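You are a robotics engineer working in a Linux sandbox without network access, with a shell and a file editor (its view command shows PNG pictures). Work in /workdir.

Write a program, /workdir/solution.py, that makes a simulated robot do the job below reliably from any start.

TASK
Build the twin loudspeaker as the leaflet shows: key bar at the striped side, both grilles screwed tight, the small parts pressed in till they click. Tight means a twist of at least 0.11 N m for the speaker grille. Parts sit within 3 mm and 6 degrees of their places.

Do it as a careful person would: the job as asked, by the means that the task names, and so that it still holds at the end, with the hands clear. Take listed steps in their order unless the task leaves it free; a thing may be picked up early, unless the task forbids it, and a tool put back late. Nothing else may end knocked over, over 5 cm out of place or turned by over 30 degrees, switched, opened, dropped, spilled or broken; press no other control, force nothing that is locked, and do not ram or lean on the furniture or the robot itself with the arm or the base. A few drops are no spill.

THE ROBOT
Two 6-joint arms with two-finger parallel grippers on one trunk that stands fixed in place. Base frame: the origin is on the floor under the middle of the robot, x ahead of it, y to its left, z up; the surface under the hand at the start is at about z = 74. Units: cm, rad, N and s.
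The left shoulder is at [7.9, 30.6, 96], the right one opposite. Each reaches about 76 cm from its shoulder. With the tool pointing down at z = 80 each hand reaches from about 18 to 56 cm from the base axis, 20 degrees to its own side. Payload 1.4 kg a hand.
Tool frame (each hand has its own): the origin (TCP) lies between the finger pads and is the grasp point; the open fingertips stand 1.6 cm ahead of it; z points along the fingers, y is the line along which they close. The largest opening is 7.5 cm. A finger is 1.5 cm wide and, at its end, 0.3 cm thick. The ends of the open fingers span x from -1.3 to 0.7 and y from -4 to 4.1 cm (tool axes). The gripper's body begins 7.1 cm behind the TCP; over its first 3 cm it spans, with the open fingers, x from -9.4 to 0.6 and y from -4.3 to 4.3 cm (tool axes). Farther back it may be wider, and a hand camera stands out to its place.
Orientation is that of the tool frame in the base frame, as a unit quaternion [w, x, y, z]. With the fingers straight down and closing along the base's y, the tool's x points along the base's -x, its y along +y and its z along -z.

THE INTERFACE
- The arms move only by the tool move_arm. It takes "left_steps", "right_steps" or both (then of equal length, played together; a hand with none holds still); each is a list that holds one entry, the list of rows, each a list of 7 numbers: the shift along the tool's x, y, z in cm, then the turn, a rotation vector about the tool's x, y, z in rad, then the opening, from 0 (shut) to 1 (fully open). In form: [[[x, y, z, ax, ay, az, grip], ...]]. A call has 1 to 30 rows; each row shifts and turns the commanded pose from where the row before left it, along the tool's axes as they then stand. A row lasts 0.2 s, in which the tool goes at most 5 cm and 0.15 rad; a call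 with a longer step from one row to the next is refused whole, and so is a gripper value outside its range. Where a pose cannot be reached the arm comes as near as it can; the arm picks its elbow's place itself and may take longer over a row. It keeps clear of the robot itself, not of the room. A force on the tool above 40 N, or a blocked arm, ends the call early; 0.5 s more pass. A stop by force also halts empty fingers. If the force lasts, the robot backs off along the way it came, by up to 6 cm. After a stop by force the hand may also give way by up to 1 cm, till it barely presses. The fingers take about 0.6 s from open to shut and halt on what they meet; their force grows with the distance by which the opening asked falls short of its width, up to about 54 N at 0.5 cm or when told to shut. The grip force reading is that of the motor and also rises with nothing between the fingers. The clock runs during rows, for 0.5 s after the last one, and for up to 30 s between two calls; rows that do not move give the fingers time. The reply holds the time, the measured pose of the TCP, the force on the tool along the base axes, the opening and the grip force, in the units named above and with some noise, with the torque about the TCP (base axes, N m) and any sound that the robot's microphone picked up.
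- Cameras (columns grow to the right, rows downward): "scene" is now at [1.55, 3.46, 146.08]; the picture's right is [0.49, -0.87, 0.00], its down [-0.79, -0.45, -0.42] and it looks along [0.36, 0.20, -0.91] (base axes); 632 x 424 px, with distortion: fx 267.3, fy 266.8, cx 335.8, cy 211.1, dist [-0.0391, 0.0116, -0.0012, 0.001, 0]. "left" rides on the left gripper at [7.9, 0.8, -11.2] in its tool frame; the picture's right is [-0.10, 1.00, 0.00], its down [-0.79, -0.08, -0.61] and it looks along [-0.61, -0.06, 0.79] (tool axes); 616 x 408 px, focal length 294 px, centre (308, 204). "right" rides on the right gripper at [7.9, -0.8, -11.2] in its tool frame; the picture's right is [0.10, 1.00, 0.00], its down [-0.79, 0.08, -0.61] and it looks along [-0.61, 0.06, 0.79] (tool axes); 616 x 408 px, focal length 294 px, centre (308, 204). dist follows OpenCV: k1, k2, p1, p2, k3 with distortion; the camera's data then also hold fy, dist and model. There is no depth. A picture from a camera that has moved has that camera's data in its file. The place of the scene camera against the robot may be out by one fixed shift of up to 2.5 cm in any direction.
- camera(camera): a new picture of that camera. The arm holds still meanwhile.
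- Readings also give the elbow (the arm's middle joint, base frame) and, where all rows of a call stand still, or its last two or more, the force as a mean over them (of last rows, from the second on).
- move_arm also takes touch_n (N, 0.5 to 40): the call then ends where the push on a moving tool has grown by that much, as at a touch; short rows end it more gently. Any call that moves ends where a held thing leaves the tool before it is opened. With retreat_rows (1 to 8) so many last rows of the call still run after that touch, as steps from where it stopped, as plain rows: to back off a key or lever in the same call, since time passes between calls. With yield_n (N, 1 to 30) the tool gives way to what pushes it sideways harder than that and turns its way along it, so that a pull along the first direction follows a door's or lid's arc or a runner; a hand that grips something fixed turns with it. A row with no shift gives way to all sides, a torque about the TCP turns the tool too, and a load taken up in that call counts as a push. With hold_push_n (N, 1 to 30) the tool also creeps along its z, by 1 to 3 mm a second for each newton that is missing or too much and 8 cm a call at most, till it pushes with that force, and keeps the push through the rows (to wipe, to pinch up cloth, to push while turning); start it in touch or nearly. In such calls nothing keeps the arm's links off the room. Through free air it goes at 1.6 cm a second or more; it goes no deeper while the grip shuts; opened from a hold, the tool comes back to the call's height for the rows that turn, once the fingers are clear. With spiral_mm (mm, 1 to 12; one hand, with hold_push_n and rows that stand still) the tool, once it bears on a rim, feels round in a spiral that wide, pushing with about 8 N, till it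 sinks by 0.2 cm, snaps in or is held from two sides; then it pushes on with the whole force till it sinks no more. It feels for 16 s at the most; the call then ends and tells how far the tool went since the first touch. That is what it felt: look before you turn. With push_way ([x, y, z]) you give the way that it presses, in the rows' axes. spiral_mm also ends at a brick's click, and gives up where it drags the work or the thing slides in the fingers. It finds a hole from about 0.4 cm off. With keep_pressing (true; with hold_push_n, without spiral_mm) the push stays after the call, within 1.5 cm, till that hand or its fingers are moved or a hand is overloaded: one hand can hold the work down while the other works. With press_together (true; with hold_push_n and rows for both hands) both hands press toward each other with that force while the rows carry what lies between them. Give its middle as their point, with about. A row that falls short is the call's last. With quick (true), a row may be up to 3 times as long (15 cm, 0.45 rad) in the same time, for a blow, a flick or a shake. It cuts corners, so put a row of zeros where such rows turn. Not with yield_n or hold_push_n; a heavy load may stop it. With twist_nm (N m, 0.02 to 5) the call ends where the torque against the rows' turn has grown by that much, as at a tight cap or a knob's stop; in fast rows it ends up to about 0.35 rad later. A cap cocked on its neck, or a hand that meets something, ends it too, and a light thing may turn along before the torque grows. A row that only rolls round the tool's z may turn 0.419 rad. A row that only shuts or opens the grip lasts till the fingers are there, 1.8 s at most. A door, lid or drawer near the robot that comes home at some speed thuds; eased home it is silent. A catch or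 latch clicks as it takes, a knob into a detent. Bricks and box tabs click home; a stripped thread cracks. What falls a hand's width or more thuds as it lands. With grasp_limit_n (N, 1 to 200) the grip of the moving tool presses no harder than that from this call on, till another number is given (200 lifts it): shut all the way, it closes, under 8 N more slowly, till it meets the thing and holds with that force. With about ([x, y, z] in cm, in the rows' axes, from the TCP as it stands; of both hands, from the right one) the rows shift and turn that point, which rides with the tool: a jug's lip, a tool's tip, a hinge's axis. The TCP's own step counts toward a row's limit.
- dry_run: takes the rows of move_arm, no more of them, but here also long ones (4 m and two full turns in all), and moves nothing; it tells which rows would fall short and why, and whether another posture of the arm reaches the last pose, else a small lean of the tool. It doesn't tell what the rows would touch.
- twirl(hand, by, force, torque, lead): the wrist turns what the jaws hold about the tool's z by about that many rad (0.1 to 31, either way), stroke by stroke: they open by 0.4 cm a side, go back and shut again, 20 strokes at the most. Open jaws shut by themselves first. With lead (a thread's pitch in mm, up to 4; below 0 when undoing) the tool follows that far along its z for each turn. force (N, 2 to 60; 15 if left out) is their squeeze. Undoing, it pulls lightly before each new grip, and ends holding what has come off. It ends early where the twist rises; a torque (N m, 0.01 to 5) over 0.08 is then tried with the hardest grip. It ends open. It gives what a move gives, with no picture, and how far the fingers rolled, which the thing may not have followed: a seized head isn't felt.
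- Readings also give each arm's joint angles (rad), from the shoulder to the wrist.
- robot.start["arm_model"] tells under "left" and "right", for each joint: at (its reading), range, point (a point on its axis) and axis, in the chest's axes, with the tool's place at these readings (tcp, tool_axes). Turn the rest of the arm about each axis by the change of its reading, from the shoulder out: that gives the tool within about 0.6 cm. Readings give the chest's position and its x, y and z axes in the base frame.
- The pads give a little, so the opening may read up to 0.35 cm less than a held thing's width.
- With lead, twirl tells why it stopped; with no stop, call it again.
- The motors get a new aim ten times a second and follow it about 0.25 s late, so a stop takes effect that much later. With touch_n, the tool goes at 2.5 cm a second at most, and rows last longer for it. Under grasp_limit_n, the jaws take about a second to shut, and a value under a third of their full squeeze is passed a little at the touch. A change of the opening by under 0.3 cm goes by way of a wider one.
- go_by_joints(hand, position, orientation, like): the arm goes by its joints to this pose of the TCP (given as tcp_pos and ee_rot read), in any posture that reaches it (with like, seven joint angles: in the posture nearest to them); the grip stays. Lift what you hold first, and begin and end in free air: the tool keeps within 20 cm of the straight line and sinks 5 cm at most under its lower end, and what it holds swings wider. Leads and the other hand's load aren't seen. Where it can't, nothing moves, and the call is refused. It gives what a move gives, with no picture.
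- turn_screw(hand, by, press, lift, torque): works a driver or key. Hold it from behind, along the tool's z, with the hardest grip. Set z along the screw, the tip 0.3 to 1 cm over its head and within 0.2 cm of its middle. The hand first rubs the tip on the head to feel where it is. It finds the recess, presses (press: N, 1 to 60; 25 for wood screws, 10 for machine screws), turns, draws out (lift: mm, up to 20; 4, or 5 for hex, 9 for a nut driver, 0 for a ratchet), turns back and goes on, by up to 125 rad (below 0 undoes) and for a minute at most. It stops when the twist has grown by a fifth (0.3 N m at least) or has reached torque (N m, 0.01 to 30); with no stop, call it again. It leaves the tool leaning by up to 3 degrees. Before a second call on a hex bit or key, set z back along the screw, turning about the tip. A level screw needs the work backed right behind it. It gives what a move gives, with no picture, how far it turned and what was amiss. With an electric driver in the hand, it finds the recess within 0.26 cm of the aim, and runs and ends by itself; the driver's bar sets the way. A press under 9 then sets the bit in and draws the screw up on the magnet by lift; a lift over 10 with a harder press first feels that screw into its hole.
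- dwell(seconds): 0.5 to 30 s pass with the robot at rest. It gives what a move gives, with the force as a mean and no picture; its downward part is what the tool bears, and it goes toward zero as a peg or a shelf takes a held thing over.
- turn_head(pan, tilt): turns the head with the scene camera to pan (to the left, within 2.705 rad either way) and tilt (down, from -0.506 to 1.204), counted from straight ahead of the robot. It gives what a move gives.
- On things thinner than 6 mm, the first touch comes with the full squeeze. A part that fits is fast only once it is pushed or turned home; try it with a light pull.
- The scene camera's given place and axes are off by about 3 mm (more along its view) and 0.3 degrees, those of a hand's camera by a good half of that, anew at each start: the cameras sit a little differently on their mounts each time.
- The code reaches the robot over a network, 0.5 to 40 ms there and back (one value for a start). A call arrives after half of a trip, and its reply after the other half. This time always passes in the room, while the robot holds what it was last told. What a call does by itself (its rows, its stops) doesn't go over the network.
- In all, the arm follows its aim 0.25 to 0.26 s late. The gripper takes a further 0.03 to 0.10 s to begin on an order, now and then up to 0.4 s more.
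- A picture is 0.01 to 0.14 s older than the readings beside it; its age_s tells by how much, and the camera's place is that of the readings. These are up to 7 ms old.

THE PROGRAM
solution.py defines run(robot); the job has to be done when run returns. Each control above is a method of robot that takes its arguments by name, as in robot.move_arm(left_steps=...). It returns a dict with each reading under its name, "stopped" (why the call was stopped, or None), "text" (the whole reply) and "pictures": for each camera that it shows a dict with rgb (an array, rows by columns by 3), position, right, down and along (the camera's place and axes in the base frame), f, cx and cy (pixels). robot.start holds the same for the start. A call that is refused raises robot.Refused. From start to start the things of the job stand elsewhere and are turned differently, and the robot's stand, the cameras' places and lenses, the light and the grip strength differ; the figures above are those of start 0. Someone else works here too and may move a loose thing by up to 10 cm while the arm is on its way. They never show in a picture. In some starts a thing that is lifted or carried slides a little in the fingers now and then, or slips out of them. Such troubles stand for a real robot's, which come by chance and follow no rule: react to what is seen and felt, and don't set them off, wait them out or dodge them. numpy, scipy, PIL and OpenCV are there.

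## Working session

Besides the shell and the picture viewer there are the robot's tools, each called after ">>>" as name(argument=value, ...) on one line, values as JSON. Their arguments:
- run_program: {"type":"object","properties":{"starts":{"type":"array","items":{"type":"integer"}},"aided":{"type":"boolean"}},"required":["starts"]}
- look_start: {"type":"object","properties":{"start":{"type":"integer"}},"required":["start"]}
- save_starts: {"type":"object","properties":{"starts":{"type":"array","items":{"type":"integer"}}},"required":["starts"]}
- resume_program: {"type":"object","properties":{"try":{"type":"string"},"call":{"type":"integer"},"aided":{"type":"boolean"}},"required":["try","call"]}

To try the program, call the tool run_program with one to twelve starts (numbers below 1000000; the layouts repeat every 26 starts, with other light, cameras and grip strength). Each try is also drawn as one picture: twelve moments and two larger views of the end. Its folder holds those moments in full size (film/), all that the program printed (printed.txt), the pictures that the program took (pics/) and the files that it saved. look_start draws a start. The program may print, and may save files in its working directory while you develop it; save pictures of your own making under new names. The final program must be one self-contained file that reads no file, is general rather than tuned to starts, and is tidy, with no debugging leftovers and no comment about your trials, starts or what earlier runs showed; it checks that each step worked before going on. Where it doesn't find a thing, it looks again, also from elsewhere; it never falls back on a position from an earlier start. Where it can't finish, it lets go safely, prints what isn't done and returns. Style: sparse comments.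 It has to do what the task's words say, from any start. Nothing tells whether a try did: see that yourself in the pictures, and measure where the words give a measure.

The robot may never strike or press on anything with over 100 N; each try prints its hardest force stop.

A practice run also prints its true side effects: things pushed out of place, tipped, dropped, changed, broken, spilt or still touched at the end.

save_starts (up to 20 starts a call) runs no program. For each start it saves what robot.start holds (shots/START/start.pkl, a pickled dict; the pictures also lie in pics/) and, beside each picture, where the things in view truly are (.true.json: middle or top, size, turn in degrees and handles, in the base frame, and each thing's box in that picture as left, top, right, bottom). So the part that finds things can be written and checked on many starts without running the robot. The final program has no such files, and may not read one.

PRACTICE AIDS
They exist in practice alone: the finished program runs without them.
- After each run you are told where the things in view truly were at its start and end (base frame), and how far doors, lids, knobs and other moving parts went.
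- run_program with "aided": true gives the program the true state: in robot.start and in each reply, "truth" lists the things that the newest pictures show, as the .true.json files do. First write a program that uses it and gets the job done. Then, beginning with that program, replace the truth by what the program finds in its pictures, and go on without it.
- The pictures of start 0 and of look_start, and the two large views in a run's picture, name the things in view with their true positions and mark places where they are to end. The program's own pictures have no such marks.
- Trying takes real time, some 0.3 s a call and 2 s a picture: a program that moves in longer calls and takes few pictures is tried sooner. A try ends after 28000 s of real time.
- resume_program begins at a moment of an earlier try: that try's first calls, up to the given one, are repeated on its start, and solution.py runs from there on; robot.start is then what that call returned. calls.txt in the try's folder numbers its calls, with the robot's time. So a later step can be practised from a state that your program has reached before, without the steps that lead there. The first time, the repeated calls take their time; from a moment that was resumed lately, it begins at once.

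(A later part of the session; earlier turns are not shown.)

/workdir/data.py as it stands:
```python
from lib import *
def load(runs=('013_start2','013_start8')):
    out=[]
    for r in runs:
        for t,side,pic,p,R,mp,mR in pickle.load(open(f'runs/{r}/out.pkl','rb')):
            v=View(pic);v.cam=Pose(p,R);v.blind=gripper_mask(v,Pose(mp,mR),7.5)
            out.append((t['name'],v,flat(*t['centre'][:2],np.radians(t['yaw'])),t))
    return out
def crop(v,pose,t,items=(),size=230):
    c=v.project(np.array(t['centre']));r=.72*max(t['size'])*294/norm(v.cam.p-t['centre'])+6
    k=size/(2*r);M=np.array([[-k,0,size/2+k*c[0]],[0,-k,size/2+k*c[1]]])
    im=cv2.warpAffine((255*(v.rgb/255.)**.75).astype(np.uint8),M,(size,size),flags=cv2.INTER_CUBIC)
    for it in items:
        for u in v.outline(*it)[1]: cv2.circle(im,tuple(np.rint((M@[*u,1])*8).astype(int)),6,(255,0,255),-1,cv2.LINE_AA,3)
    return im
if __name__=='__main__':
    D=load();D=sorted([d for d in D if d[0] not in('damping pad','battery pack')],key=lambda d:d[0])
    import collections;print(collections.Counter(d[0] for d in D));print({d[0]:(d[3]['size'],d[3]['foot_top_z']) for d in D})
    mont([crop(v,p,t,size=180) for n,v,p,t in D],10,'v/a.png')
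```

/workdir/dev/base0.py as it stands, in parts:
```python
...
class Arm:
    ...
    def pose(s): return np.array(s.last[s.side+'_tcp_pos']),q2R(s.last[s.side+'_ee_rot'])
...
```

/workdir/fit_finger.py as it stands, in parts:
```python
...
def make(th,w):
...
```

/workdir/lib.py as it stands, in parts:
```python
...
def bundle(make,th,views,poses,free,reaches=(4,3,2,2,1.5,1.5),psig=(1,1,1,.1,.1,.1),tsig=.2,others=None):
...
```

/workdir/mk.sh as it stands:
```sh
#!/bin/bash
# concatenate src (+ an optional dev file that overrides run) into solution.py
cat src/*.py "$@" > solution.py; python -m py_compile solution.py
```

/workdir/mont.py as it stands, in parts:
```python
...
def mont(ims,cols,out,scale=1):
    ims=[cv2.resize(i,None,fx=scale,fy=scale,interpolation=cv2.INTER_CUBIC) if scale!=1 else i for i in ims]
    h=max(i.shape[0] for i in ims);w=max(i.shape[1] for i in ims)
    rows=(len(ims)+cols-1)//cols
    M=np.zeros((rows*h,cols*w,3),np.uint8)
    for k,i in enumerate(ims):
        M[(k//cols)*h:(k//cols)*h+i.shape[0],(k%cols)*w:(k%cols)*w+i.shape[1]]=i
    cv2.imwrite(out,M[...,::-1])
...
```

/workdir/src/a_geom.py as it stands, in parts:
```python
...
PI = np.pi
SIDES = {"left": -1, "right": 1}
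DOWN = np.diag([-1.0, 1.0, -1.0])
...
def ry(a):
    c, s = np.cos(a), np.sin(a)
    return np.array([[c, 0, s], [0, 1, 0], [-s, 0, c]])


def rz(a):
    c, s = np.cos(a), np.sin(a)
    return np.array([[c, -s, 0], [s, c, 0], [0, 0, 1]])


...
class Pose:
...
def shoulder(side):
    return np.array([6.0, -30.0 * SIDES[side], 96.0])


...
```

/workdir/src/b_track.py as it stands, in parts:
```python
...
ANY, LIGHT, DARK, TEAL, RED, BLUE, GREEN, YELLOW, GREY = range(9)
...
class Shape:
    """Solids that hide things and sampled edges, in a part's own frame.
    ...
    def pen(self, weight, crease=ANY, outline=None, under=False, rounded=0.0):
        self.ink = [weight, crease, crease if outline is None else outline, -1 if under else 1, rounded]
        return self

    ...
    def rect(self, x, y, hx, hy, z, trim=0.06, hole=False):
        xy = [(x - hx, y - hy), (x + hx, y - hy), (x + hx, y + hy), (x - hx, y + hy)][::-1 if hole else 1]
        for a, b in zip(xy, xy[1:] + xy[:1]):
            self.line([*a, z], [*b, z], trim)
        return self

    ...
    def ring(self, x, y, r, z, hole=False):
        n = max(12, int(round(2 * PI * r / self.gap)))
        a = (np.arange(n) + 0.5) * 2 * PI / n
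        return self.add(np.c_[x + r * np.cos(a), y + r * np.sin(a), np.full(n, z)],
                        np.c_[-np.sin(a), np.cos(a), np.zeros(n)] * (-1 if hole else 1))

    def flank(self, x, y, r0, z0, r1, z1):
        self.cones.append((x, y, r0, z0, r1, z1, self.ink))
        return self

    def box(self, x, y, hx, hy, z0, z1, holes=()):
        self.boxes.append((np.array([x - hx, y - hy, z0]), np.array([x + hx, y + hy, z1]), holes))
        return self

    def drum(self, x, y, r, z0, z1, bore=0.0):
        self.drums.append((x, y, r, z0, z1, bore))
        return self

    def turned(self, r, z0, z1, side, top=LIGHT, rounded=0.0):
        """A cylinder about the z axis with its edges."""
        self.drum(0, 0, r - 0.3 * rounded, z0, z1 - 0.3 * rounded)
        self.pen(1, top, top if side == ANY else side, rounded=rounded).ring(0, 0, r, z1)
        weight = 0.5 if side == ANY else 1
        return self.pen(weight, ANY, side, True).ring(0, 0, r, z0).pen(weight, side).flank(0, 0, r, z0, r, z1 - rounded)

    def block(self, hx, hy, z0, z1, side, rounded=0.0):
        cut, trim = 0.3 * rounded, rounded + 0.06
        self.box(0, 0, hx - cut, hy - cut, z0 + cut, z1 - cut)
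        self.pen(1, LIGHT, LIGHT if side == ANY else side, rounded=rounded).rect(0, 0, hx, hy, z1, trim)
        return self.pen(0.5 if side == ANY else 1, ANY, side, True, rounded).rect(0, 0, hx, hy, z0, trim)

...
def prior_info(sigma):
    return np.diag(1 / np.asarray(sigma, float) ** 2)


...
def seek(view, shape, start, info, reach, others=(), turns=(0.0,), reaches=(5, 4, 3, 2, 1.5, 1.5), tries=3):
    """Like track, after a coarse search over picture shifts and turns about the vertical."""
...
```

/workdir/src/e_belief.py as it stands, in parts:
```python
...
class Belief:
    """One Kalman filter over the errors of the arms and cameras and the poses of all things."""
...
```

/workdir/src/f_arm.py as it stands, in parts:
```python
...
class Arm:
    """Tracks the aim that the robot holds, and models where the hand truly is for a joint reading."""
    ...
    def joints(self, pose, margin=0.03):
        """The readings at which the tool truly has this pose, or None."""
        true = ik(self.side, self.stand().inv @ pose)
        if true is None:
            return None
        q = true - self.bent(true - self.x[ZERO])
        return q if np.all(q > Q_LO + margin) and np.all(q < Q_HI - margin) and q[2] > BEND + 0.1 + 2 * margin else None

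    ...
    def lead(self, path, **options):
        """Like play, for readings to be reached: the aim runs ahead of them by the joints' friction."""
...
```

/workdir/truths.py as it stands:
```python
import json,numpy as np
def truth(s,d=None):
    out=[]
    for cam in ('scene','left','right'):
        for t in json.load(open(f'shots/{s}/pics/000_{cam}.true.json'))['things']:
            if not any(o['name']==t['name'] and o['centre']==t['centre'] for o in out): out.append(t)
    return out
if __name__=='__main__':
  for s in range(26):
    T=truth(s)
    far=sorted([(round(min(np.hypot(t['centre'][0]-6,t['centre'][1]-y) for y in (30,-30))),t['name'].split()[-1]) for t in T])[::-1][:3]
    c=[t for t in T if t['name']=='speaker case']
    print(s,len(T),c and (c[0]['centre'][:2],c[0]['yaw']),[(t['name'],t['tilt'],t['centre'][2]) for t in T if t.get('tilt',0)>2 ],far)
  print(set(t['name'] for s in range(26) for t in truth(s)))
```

View /workdir/v/a.png

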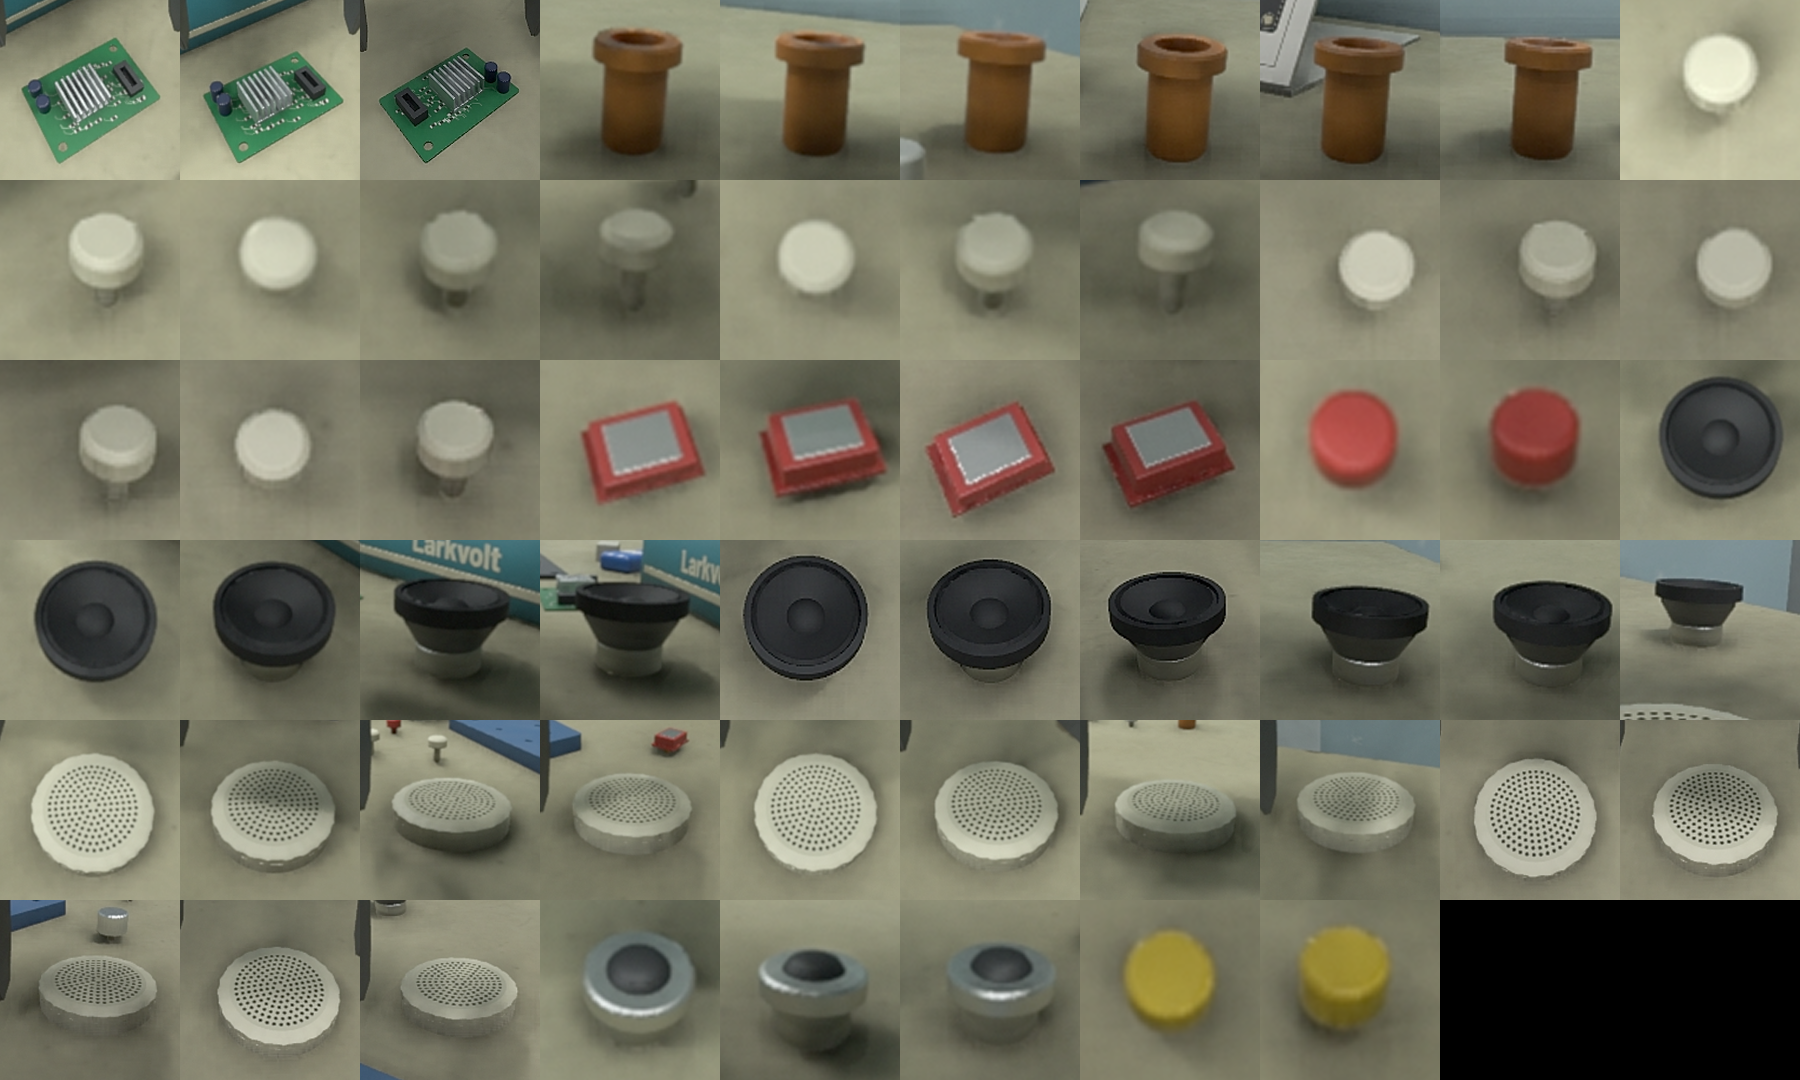

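View /workdir/v/scenes0.png

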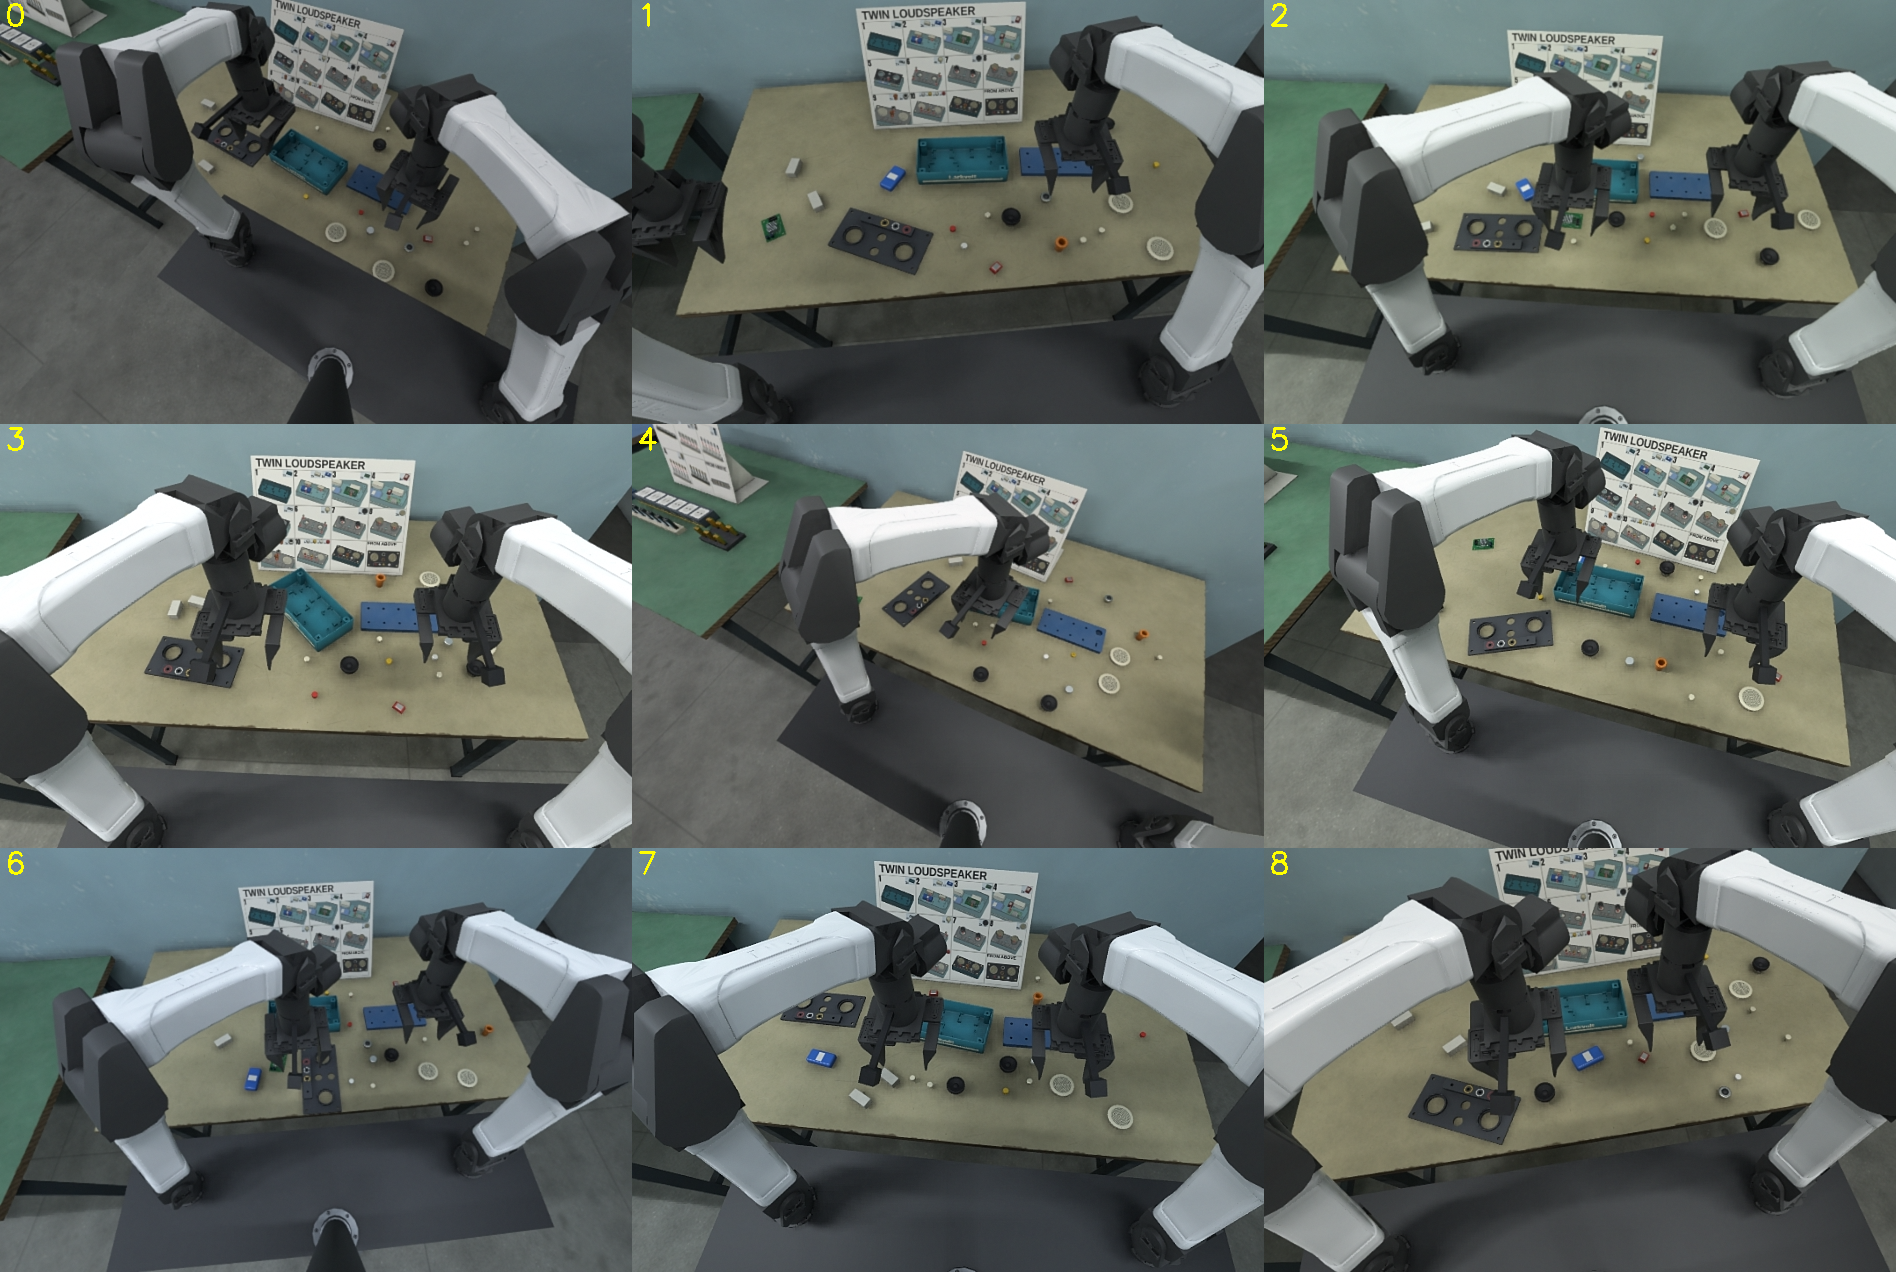

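```bash
cd /workdir; cat > fit_parts.py <<'EOF'
from data import *
D=load()
def pin(z0,z1,col,r=.7,rd=.12,rs=.25,top=LIGHT):
    S=Shape(.12).turned(r,z0,z1,col,top,rd)
    return S.drum(0,0,rs,0,z0).pen(.5,col).flank(0,0,rs,.1,rs,z0).pen(.5,ANY,col,True).ring(0,0,rs-.03,0)
def rivet(z0=1.4,z1=1.95,r=.7,rd=.12): return pin(z0,z1,ANY,r,rd)
def ybutton(z0=.8,z1=1.55,r=.7,rd=.12): return pin(z0,z1,YELLOW,r,rd)
def rbutton(z0=.8,z1=1.55,r=.7,rd=.12): return pin(z0,z1,RED,r,rd)
def tube(r=1.35,z0=2.8,z1=3.4,rd=.05,rs=.965,ri=.81,zb=0.):
    S=Shape(.16).turned(r,z0,z1,RED,rounded=rd)
    return S.drum(0,0,rs,0,z0).pen(1,RED).flank(0,0,rs,.1,rs,z0).pen(1,ANY,RED,True).ring(0,0,rs,zb).pen(1,LIGHT).ring(0,0,ri,z1,hole=True)
def tweeter(r=1.35,z0=1.15,z1=1.75,rd=.08,rs=.97,ri=.8):
    S=Shape(.16).turned(r,z0,z1,ANY,ANY,rd)
    return S.drum(0,0,rs,0,z0).pen(.5,ANY).flank(0,0,rs,.1,rs,z0).pen(.5,ANY,ANY,True).ring(0,0,rs,0).drum(0,0,.6,z1,z1+.25).pen(1.5,LIGHT).ring(0,0,ri,z1,hole=True)
def driver(r=2.2,z0=2.35,z1=3.,rd=.04,rs=1.28,zs=1.,rc=2.05,rb=1.3):
    S=Shape(.22).turned(r,z0,z1,DARK,rounded=rd)
    S.flank(0,0,rb,zs,rc,z0).drum(0,0,rs,0,z0).pen(1,ANY,DARK,True).ring(0,0,rs,zs).pen(.5).flank(0,0,rs,0,rs,zs).ring(0,0,rs,0)
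    return S
def grille(r=2.95,z0=0.,z1=1.15,rd=.15): return Shape(.25).turned(r,z0,z1,ANY,rounded=rd)
def pad(a=2.5,b=1.2,z1=2.,rd=.15): return Shape(.2).block(a,b,0,z1,ANY,rd)
def radio(a=.92,b=1.3,z0=.55,z1=.68,c=.8,d=1.12,z2=1.35,e=.6,f=.82):
    S=Shape(.12).box(0,0,a,b,z0,z1).pen(1,ANY,RED,True).rect(0,0,a,b,z0).pen(1,ANY,RED).rect(0,0,a,b,z1)
    S.box(0,0,c,d,z1,z2).pen(1,LIGHT,RED).rect(0,0,c,d,z2).pen(1.5,RED).rect(0,0,e,f,z2+.03,hole=True)
    return S
def amp(a=3.3,b=2.3,t=.16,hx=.5,ha=1.1,hb=1.1,hz=1.4,sx=-2.2,sa=.46,sb=1.,sz=.8,ia=.16,ib=.64,rh=.23,cx=2.62,cy=-.6,cy2=-1.55,cr=.36,cz=1.27,px=2.7,py=1.7,hy=0.,sy=.55):
    S=Shape(.18).box(0,0,a,b,0,t).pen(1,LIGHT,GREEN).rect(0,0,a,b,t,.15).pen(1,ANY,GREEN,True).rect(0,0,a,b,0,.15)
    S.box(hx,hy,ha,hb,t,hz).pen(.6,GREY).rect(hx,hy,ha,hb,t).pen(.6,LIGHT).rect(hx,hy,ha,hb,hz)
    S.box(sx,sy,sa,sb,t,sz).pen(1,LIGHT,GREY).rect(sx,sy,sa,sb,sz).pen(1,DARK).rect(sx,sy,sa,sb,t).pen(1,LIGHT).rect(sx,sy,ia,ib,sz,.02,hole=True)
    for s in (1,-1): S.pen(1.5,GREEN).ring(s*px,s*py,rh,t,hole=True)
    for y in (cy,cy2): S.drum(cx,y,cr,t,cz).pen(.7,GREY).ring(cx,y,cr,cz).flank(cx,y,cr,t,cr,cz)
    return S
def battery(a=3.5,b=1.85,z1=1.8,rd=.4,la=.82,lb=1.22,lx=0.):
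    return Shape(.22).block(a,b,0,z1,BLUE,rd).pen(1,BLUE).rect(lx,0,la,lb,z1,hole=True)
import inspect
def go(name,make,free,extra=(),**fix):
    V=[d for d in D if d[0] in name]
    th={k:p.default for k,p in inspect.signature(make).parameters.items() if p.default is not inspect._empty};th.update(fix)
    I=prior_info([.2,.2,.12,.004,.004,.02]);S=make(**th)
    F=[seek(v,S,p,I,12) for n,v,p,t in V];keep=[i for i,f in enumerate(F) if f.match>.2];V=[V[i] for i in keep]
    ps=[Pose([*F[i].pose.p[:2],74],rz(F[i].pose.yaw)) for i in keep]
    print(name);th,ps=bundle(make,th,[d[1] for d in V],ps,free,psig=(.3,.3,.1,.004,.004,.02),tsig=.3)
    print(' dz',np.array([p.p[2]-74 for p in ps]))
    S=make(**th);return [crop(v,p,t,[(S,q)],size=300) for (n,v,p,t),q in list(zip(V,ps))[::-1][:3]]
if __name__=='__main__':
    ims=go('push rivet',rivet,['z0','rd'])+go('yellow button',ybutton,['z0','rd'])+go('red button',rbutton,['z0','rd'])+go('bass tube',tube,['z0','rs','ri','rd'])
    ims+=go('tweeter',tweeter,['z0','z1','rs','ri','rd'])+go('speaker driver',driver,['z0','rs','zs','rc','rb','rd'])+go('speaker grille',grille,['r','z1','rd'])
    ims+=go('damping pad',pad,['z1','rd'])+go('radio module',radio,['a','z0','z1','c','d','e','f'])+go('amplifier board',amp,'hx ha hb hz sx sy sa sb sz ia ib cx cy cy2 cz rh hy'.split())+go('battery pack',battery,['b','rd','la','lb'])
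    mont(ims,6,'v/a.png')
EOF
python fit_parts.py
```

```text
push rivet
match [0.74 0.79 0.75 0.67 0.6  0.73 0.7  0.65 0.69 0.82 0.67 0.86 0.68 0.82]
z0=1.465(0.013), rd=0.108(0.012)
 dz [-0.12 -0.1  -0.02  0.03  0.03 -0.02  0.    0.06 -0.09 -0.03 -0.11 -0.06 -0.07  0.01]
yellow button
match [0.79 0.75]
z0=0.941(0.033), rd=0.146(0.033)
 dz [-0.1  -0.03]
red button
match [0.81 0.83]
z0=0.871(0.030), rd=0.177(0.033)
 dz [-0.08 -0.03]
bass tube
match [0.72 0.67 0.73 0.74 0.71 0.74]
z0=2.798(0.008), rs=0.979(0.004), ri=0.826(0.010), rd=0.038(0.021)
 dz [-0.07 -0.05 -0.02 -0.2  -0.16 -0.17]
tweeter
match [0.79 0.69 0.68]
z0=1.110(0.026), z1=1.731(0.024), rs=0.981(0.022), ri=0.786(0.005), rd=0.137(0.023)
 dz [ 0.05  0.02 -0.  ]
speaker driver
match [0.88 0.89 0.88 0.82 0.82 0.94 0.92 0.86 0.82 0.78 0.19]
z0=2.310(0.005), rs=1.284(0.006), zs=1.024(0.007), rc=2.063(0.013), rb=1.301(0.010), rd=-0.002(0.012)
 dz [ 0.   -0.22 -0.11 -0.    0.02 -0.01 -0.01 -0.06 -0.21 -0.13 -0.07]
speaker grille
match [0.83 0.86 0.81 0.81 0.82 0.84 0.66 0.85 0.83 0.83 0.82 0.83 0.81]
r=2.948(0.007), z1=0.998(0.007), rd=-0.040(0.013)
 dz [-0.05  0.07  0.14  0.15 -0.03  0.07  0.16  0.14 -0.14  0.05  0.07 -0.2  -0.15]
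damping pad
match [0.93 0.88 0.92 0.84 0.9  0.86 0.66 0.65 0.93 0.67 0.55]
z1=1.860(0.010), rd=0.034(0.012)
 dz [-0.2  -0.09 -0.23 -0.15 -0.08  0.02  0.03  0.05  0.06  0.17 -0.03]
radio module
match [0.9  0.81 0.92 0.86]
a=0.922(0.006), z0=0.666(0.013), z1=0.673(0.013), c=0.803(0.004), d=1.119(0.006), e=0.611(0.004), f=0.817(0.004)
 dz [-0.1   0.1  -0.12  0.11]
amplifier board
match [0.67 0.64 0.71]
hx=0.499(0.007), ha=1.119(0.005), hb=1.114(0.006), hz=1.341(0.011), sx=-2.219(0.005), sy=0.502(0.007), sa=0.440(0.005), sb=0.952(0.007), sz=0.832(0.010), ia=0.173(0.006), ib=0.627(0.010), cx=2.683(0.019), cy=-0.529(0.045), cy2=-1.510(0.041), cz=1.426(0.085), rh=0.204(0.006), hy=-0.004(0.007)
 dz [-0.28 -0.31 -0.07]
battery pack
match [0.88 0.92 0.91 0.93]
b=1.858(0.006), rd=0.642(0.020), la=0.820(0.004), lb=1.222(0.005)
 dz [-0.18 -0.05 -0.11 -0.  ]
```

View /workdir/v/a.png

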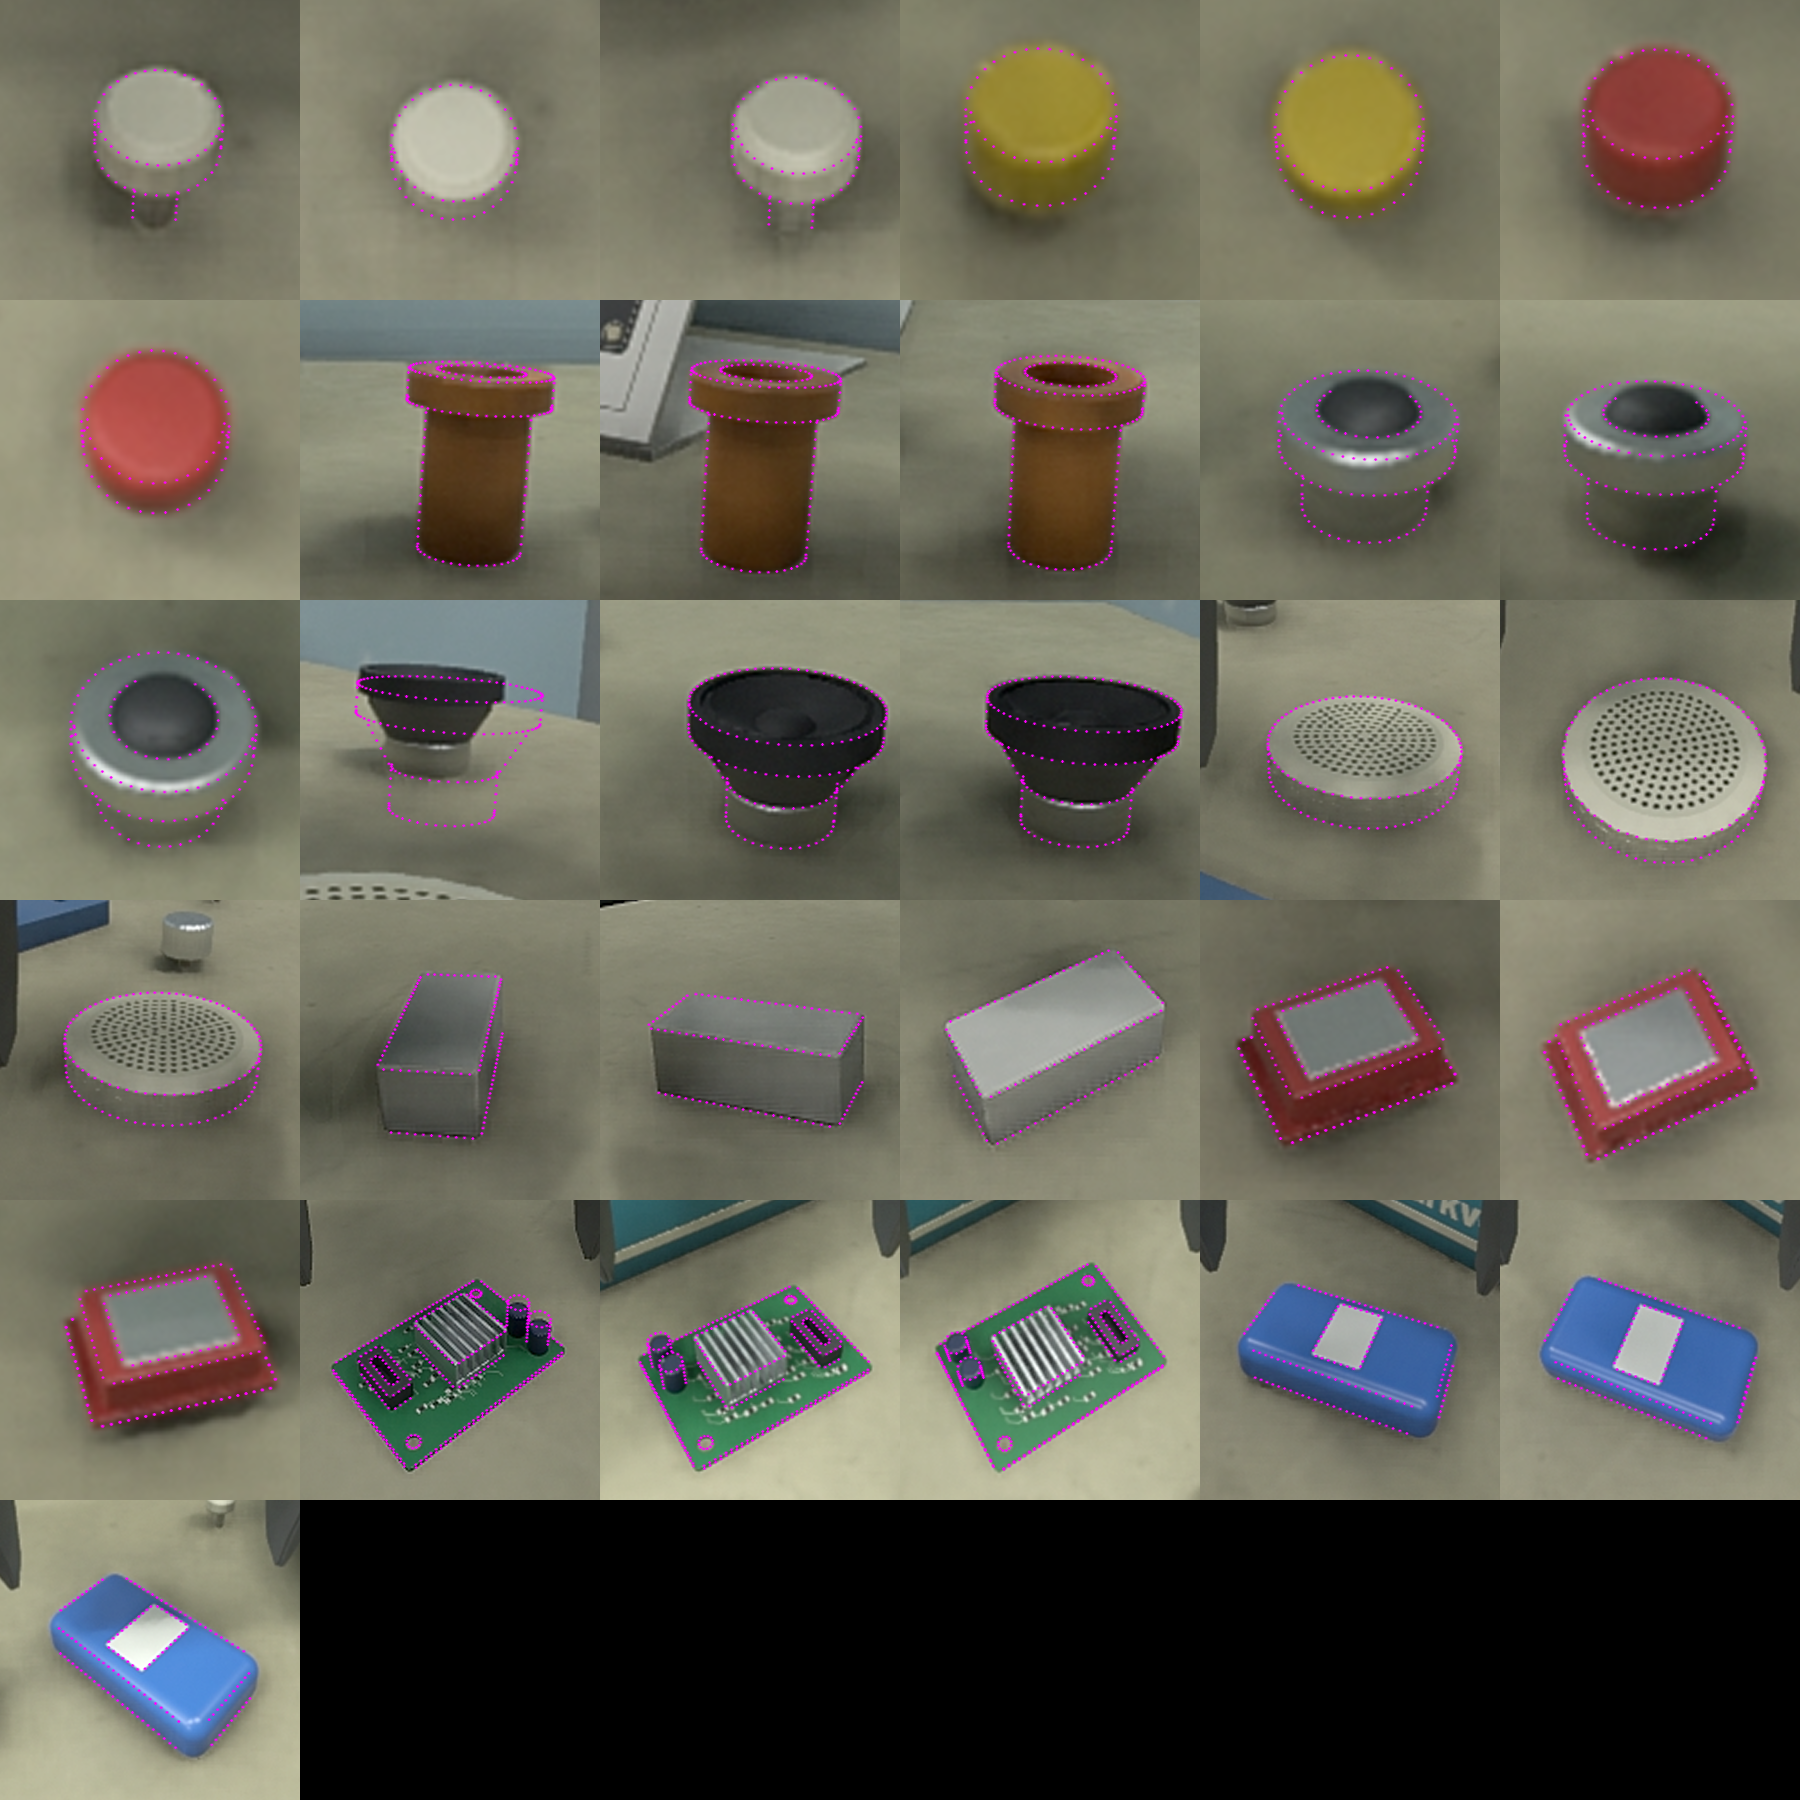

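```bash
cd /workdir; head -8 runs/013_start2/calls.txt | cut -c1-200; cat runs/013_start2/printed.txt | tail -5 | cut -c1-200; python - <<'EOF'
import pickle,json
d=pickle.load(open('shots/2/start.pkl','rb'));print(d.keys());print(d['text'][:900] if 'text' in d else '')
from truths import truth
for t in truth(2): print(t['name'],t['centre'],t['size'],t['yaw'])
o=pickle.load(open('runs/006_start0/out.pkl','rb'));print(type(o),len(o),type(o[0]) if isinstance(o,list) else list(o)[:30])
EOF
```

```text
1 3.5 s move_arm
2 6.0 s move_arm
3 8.6 s move_arm
4 8.6 s camera
5 12.3 s move_arm
6 12.3 s camera
7 14.7 s move_arm
8 14.7 s camera
right case match 0.61 of 650 3 [-1.28  0.83  0.36 -0.    0.03  0.11]
right case match 0.75 of 396 1 [ 0.45 -0.42 -0.17  0.02 -0.08 -0.05]
right baffle match 0.67 of 639 2 [ 1.15  0.04  0.94  0.17 -0.05 -0.06]
[-0.    0.37 -0.64  0.62  0.07  1.58] [0.   0.04 0.04 0.67 0.45 0.63] [ 0.16 -0.19  0.05] [-0.09 -0.46] [0.04 0.01 0.01 0.02 0.05 0.03]
41 19
dict_keys(['stopped', 'text', 'clock', 'left_tcp_pos', 'left_ee_rot', 'left_force', 'left_ft_torque', 'left_gripper_width', 'left_gripper_force', 'left_joint angles', 'left_elbow', 'right_tcp_pos', 'right_ee_rot', 'right_force', 'right_ft_torque', 'right_gripper_width', 'right_gripper_force', 'right_joint angles', 'right_elbow', 'chest position', 'chest axes', 'head pan, tilt', 'pictures', 'arm_model'])
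clock: 0.0
left_tcp_pos: [26.72, 6.38, 96.86]
left_ee_rot: [0.008, 0.0, 1.0, -0.005]
left_force: [0.1, 0.0, 0.0]
left_ft_torque: [0.0, -0.01, -0.01]
left_gripper_width: 7.52
left_gripper_force: 0.0
left_joint angles: [0.756, 0.262, 0.0, 1.571, 1.29, 1.574, 0.756]
left_elbow: [12.41, 23.68, 121.55]
right_tcp_pos: [32.49, -22.34, 96.68]
right_ee_rot: [0.002, -0.001, 1.0, 0.004]
right_force: [0.0, 0.3, 0.4]
right_ft_torque: [0.0, 0.02, -0.02]
right_gripper_width: 7.49
right_gripper_force: 0.0
right_joint angles: [0.239, 0.171, 0.0, 1.691, 1.274, 1.564, 0.237]
right_elbow: [12.3, -28.59, 121.86]
chest position: [-0.01, 0.01, 96.01]
chest axes: [[1.0, 0.0, 0.0], [0.0, 1.0, 0.0], [0.0, 0.0, 1.0]]
head pan, tilt: [0.061, 1.042]
speaker case [53.0, 5.0, 76.5] [22.6, 11.6, 5.0] -90.0
battery pack [49.7, 24.8, 74.9] [7.0, 3.7, 1.8] 36.0
amplifier board [41.2, 11.5, 74.7] [6.6, 4.6, 1.4] 88.0
damping pad [49.3, 33.1, 75.0] [5.0, 2.4, 2.0] -110.0
damping pad [35.6, 50.0, 75.0] [5.0, 2.4, 2.0] 114.0
baffle plate [36.3, 29.5, 74.7] [21.9, 10.9, 1.4] -88.0
speaker driver [32.8, -38.4, 75.5] [4.4, 4.4, 3.0] 23.0
speaker driver [40.9, -0.9, 75.5] [4.4, 4.4, 3.0] 115.0
radio module [45.7, -35.0, 74.7] [1.8, 2.6, 1.4] -166.0
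push rivet [57.1, 19.6, 75.0] [1.4, 1.4, 2.0] 84.0
push rivet [39.9, -15.6, 75.0] [1.4, 1.4, 2.0] -84.0
push rivet [34.4, 9.7, 75.0] [1.4, 1.4, 2.0] -67.0
push rivet [44.0, -18.9, 75.0] [1.4, 1.4, 2.0] 152.0
speaker grille [40.8, -26.9, 74.6] [5.9, 5.9, 1.2] -134.0
speaker grille [45.0, -52.5, 74.6] [5.9, 5.9, 1.2] -105.0
tweeter [61.1, -34.0, 75.1] [2.7, 2.7, 2.2] 28.0
<class 'list'> 34 <class 'tuple'>
```

View /workdir/runs/013_start2/film.png

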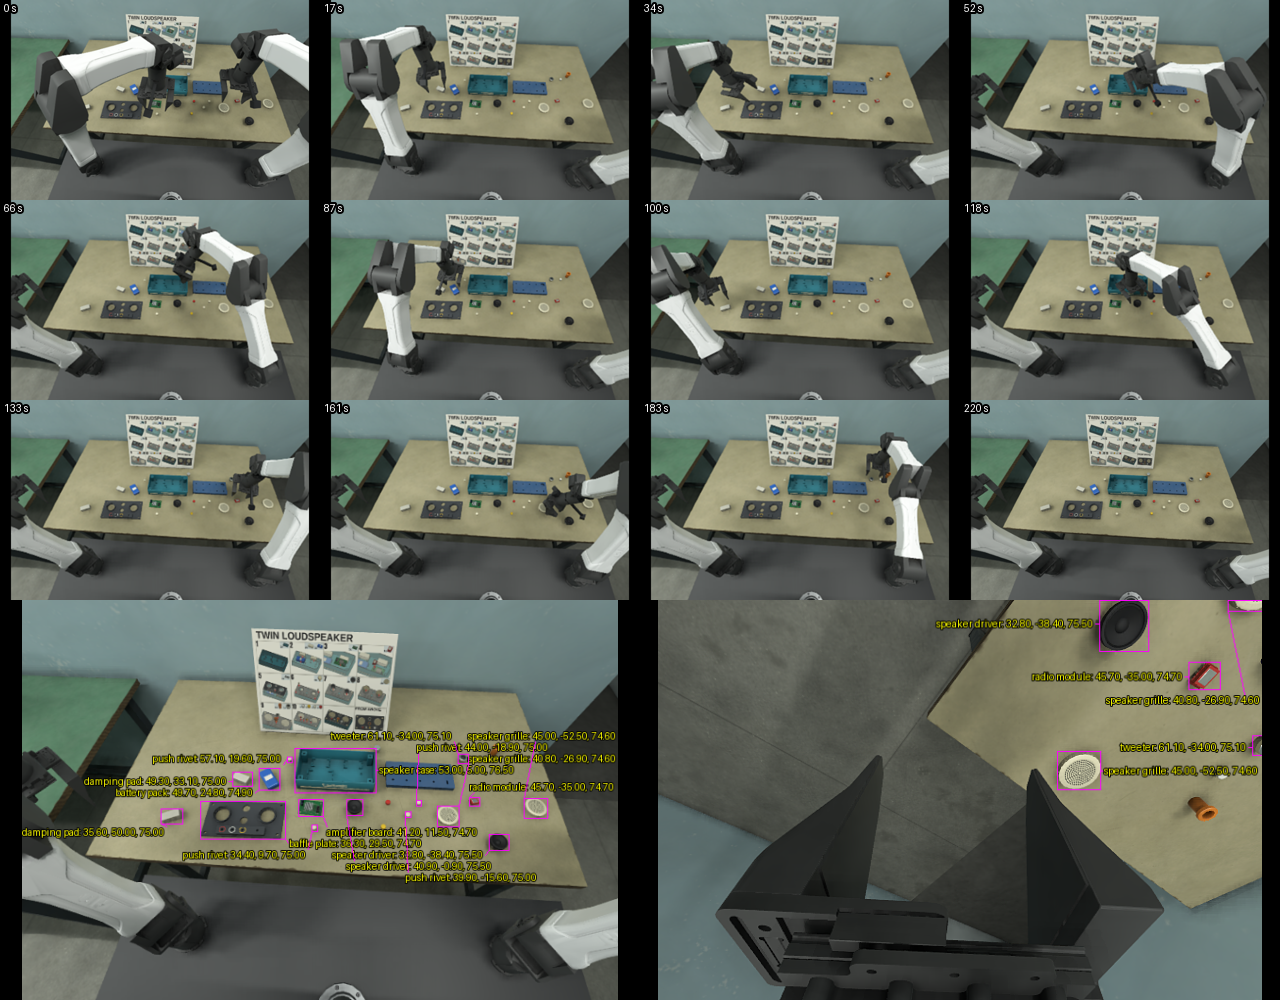

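```bash
cd /workdir; cat > dev/t_survey.py <<'EOF'

import pickle
def run(robot):
    B=Belief();A={s:Arm(robot,s,B) for s in SIDES};log=[]
    keep=lambda tag,r: log.append((tag,{k:v for k,v in r.items() if k!='text'}))
    keep('start',robot.start)
    for side,a in A.items():
        a.lead([np.array([-1.5,-.2,1.6,1.4,PI/2,0])]);keep('move '+side,a.reply)
    for pan in (.55,-.55,0):
        robot.turn_head(pan=pan,tilt=1.0);keep('scene',robot.camera(camera='scene'))
    for side,a in A.items():
        for az in (-.8,-.15,.5,1.0):
            az=az*SIDES[side]
            q=a.joints(Pose(shoulder(side)+[30*np.cos(az),30*np.sin(az),1],rz(az)@ry(-.1)@DOWN))
            a.lead([q]);keep('move '+side,a.reply);keep(side,robot.camera(camera=side))
        a.lead([np.array([-1.5,-.2,1.6,1.4,PI/2,0])]);keep('move '+side,a.reply)
    pickle.dump(log,open('log.pkl','wb'))
EOF
./mk.sh dev/t_survey.py
```

```text
(no output)
```

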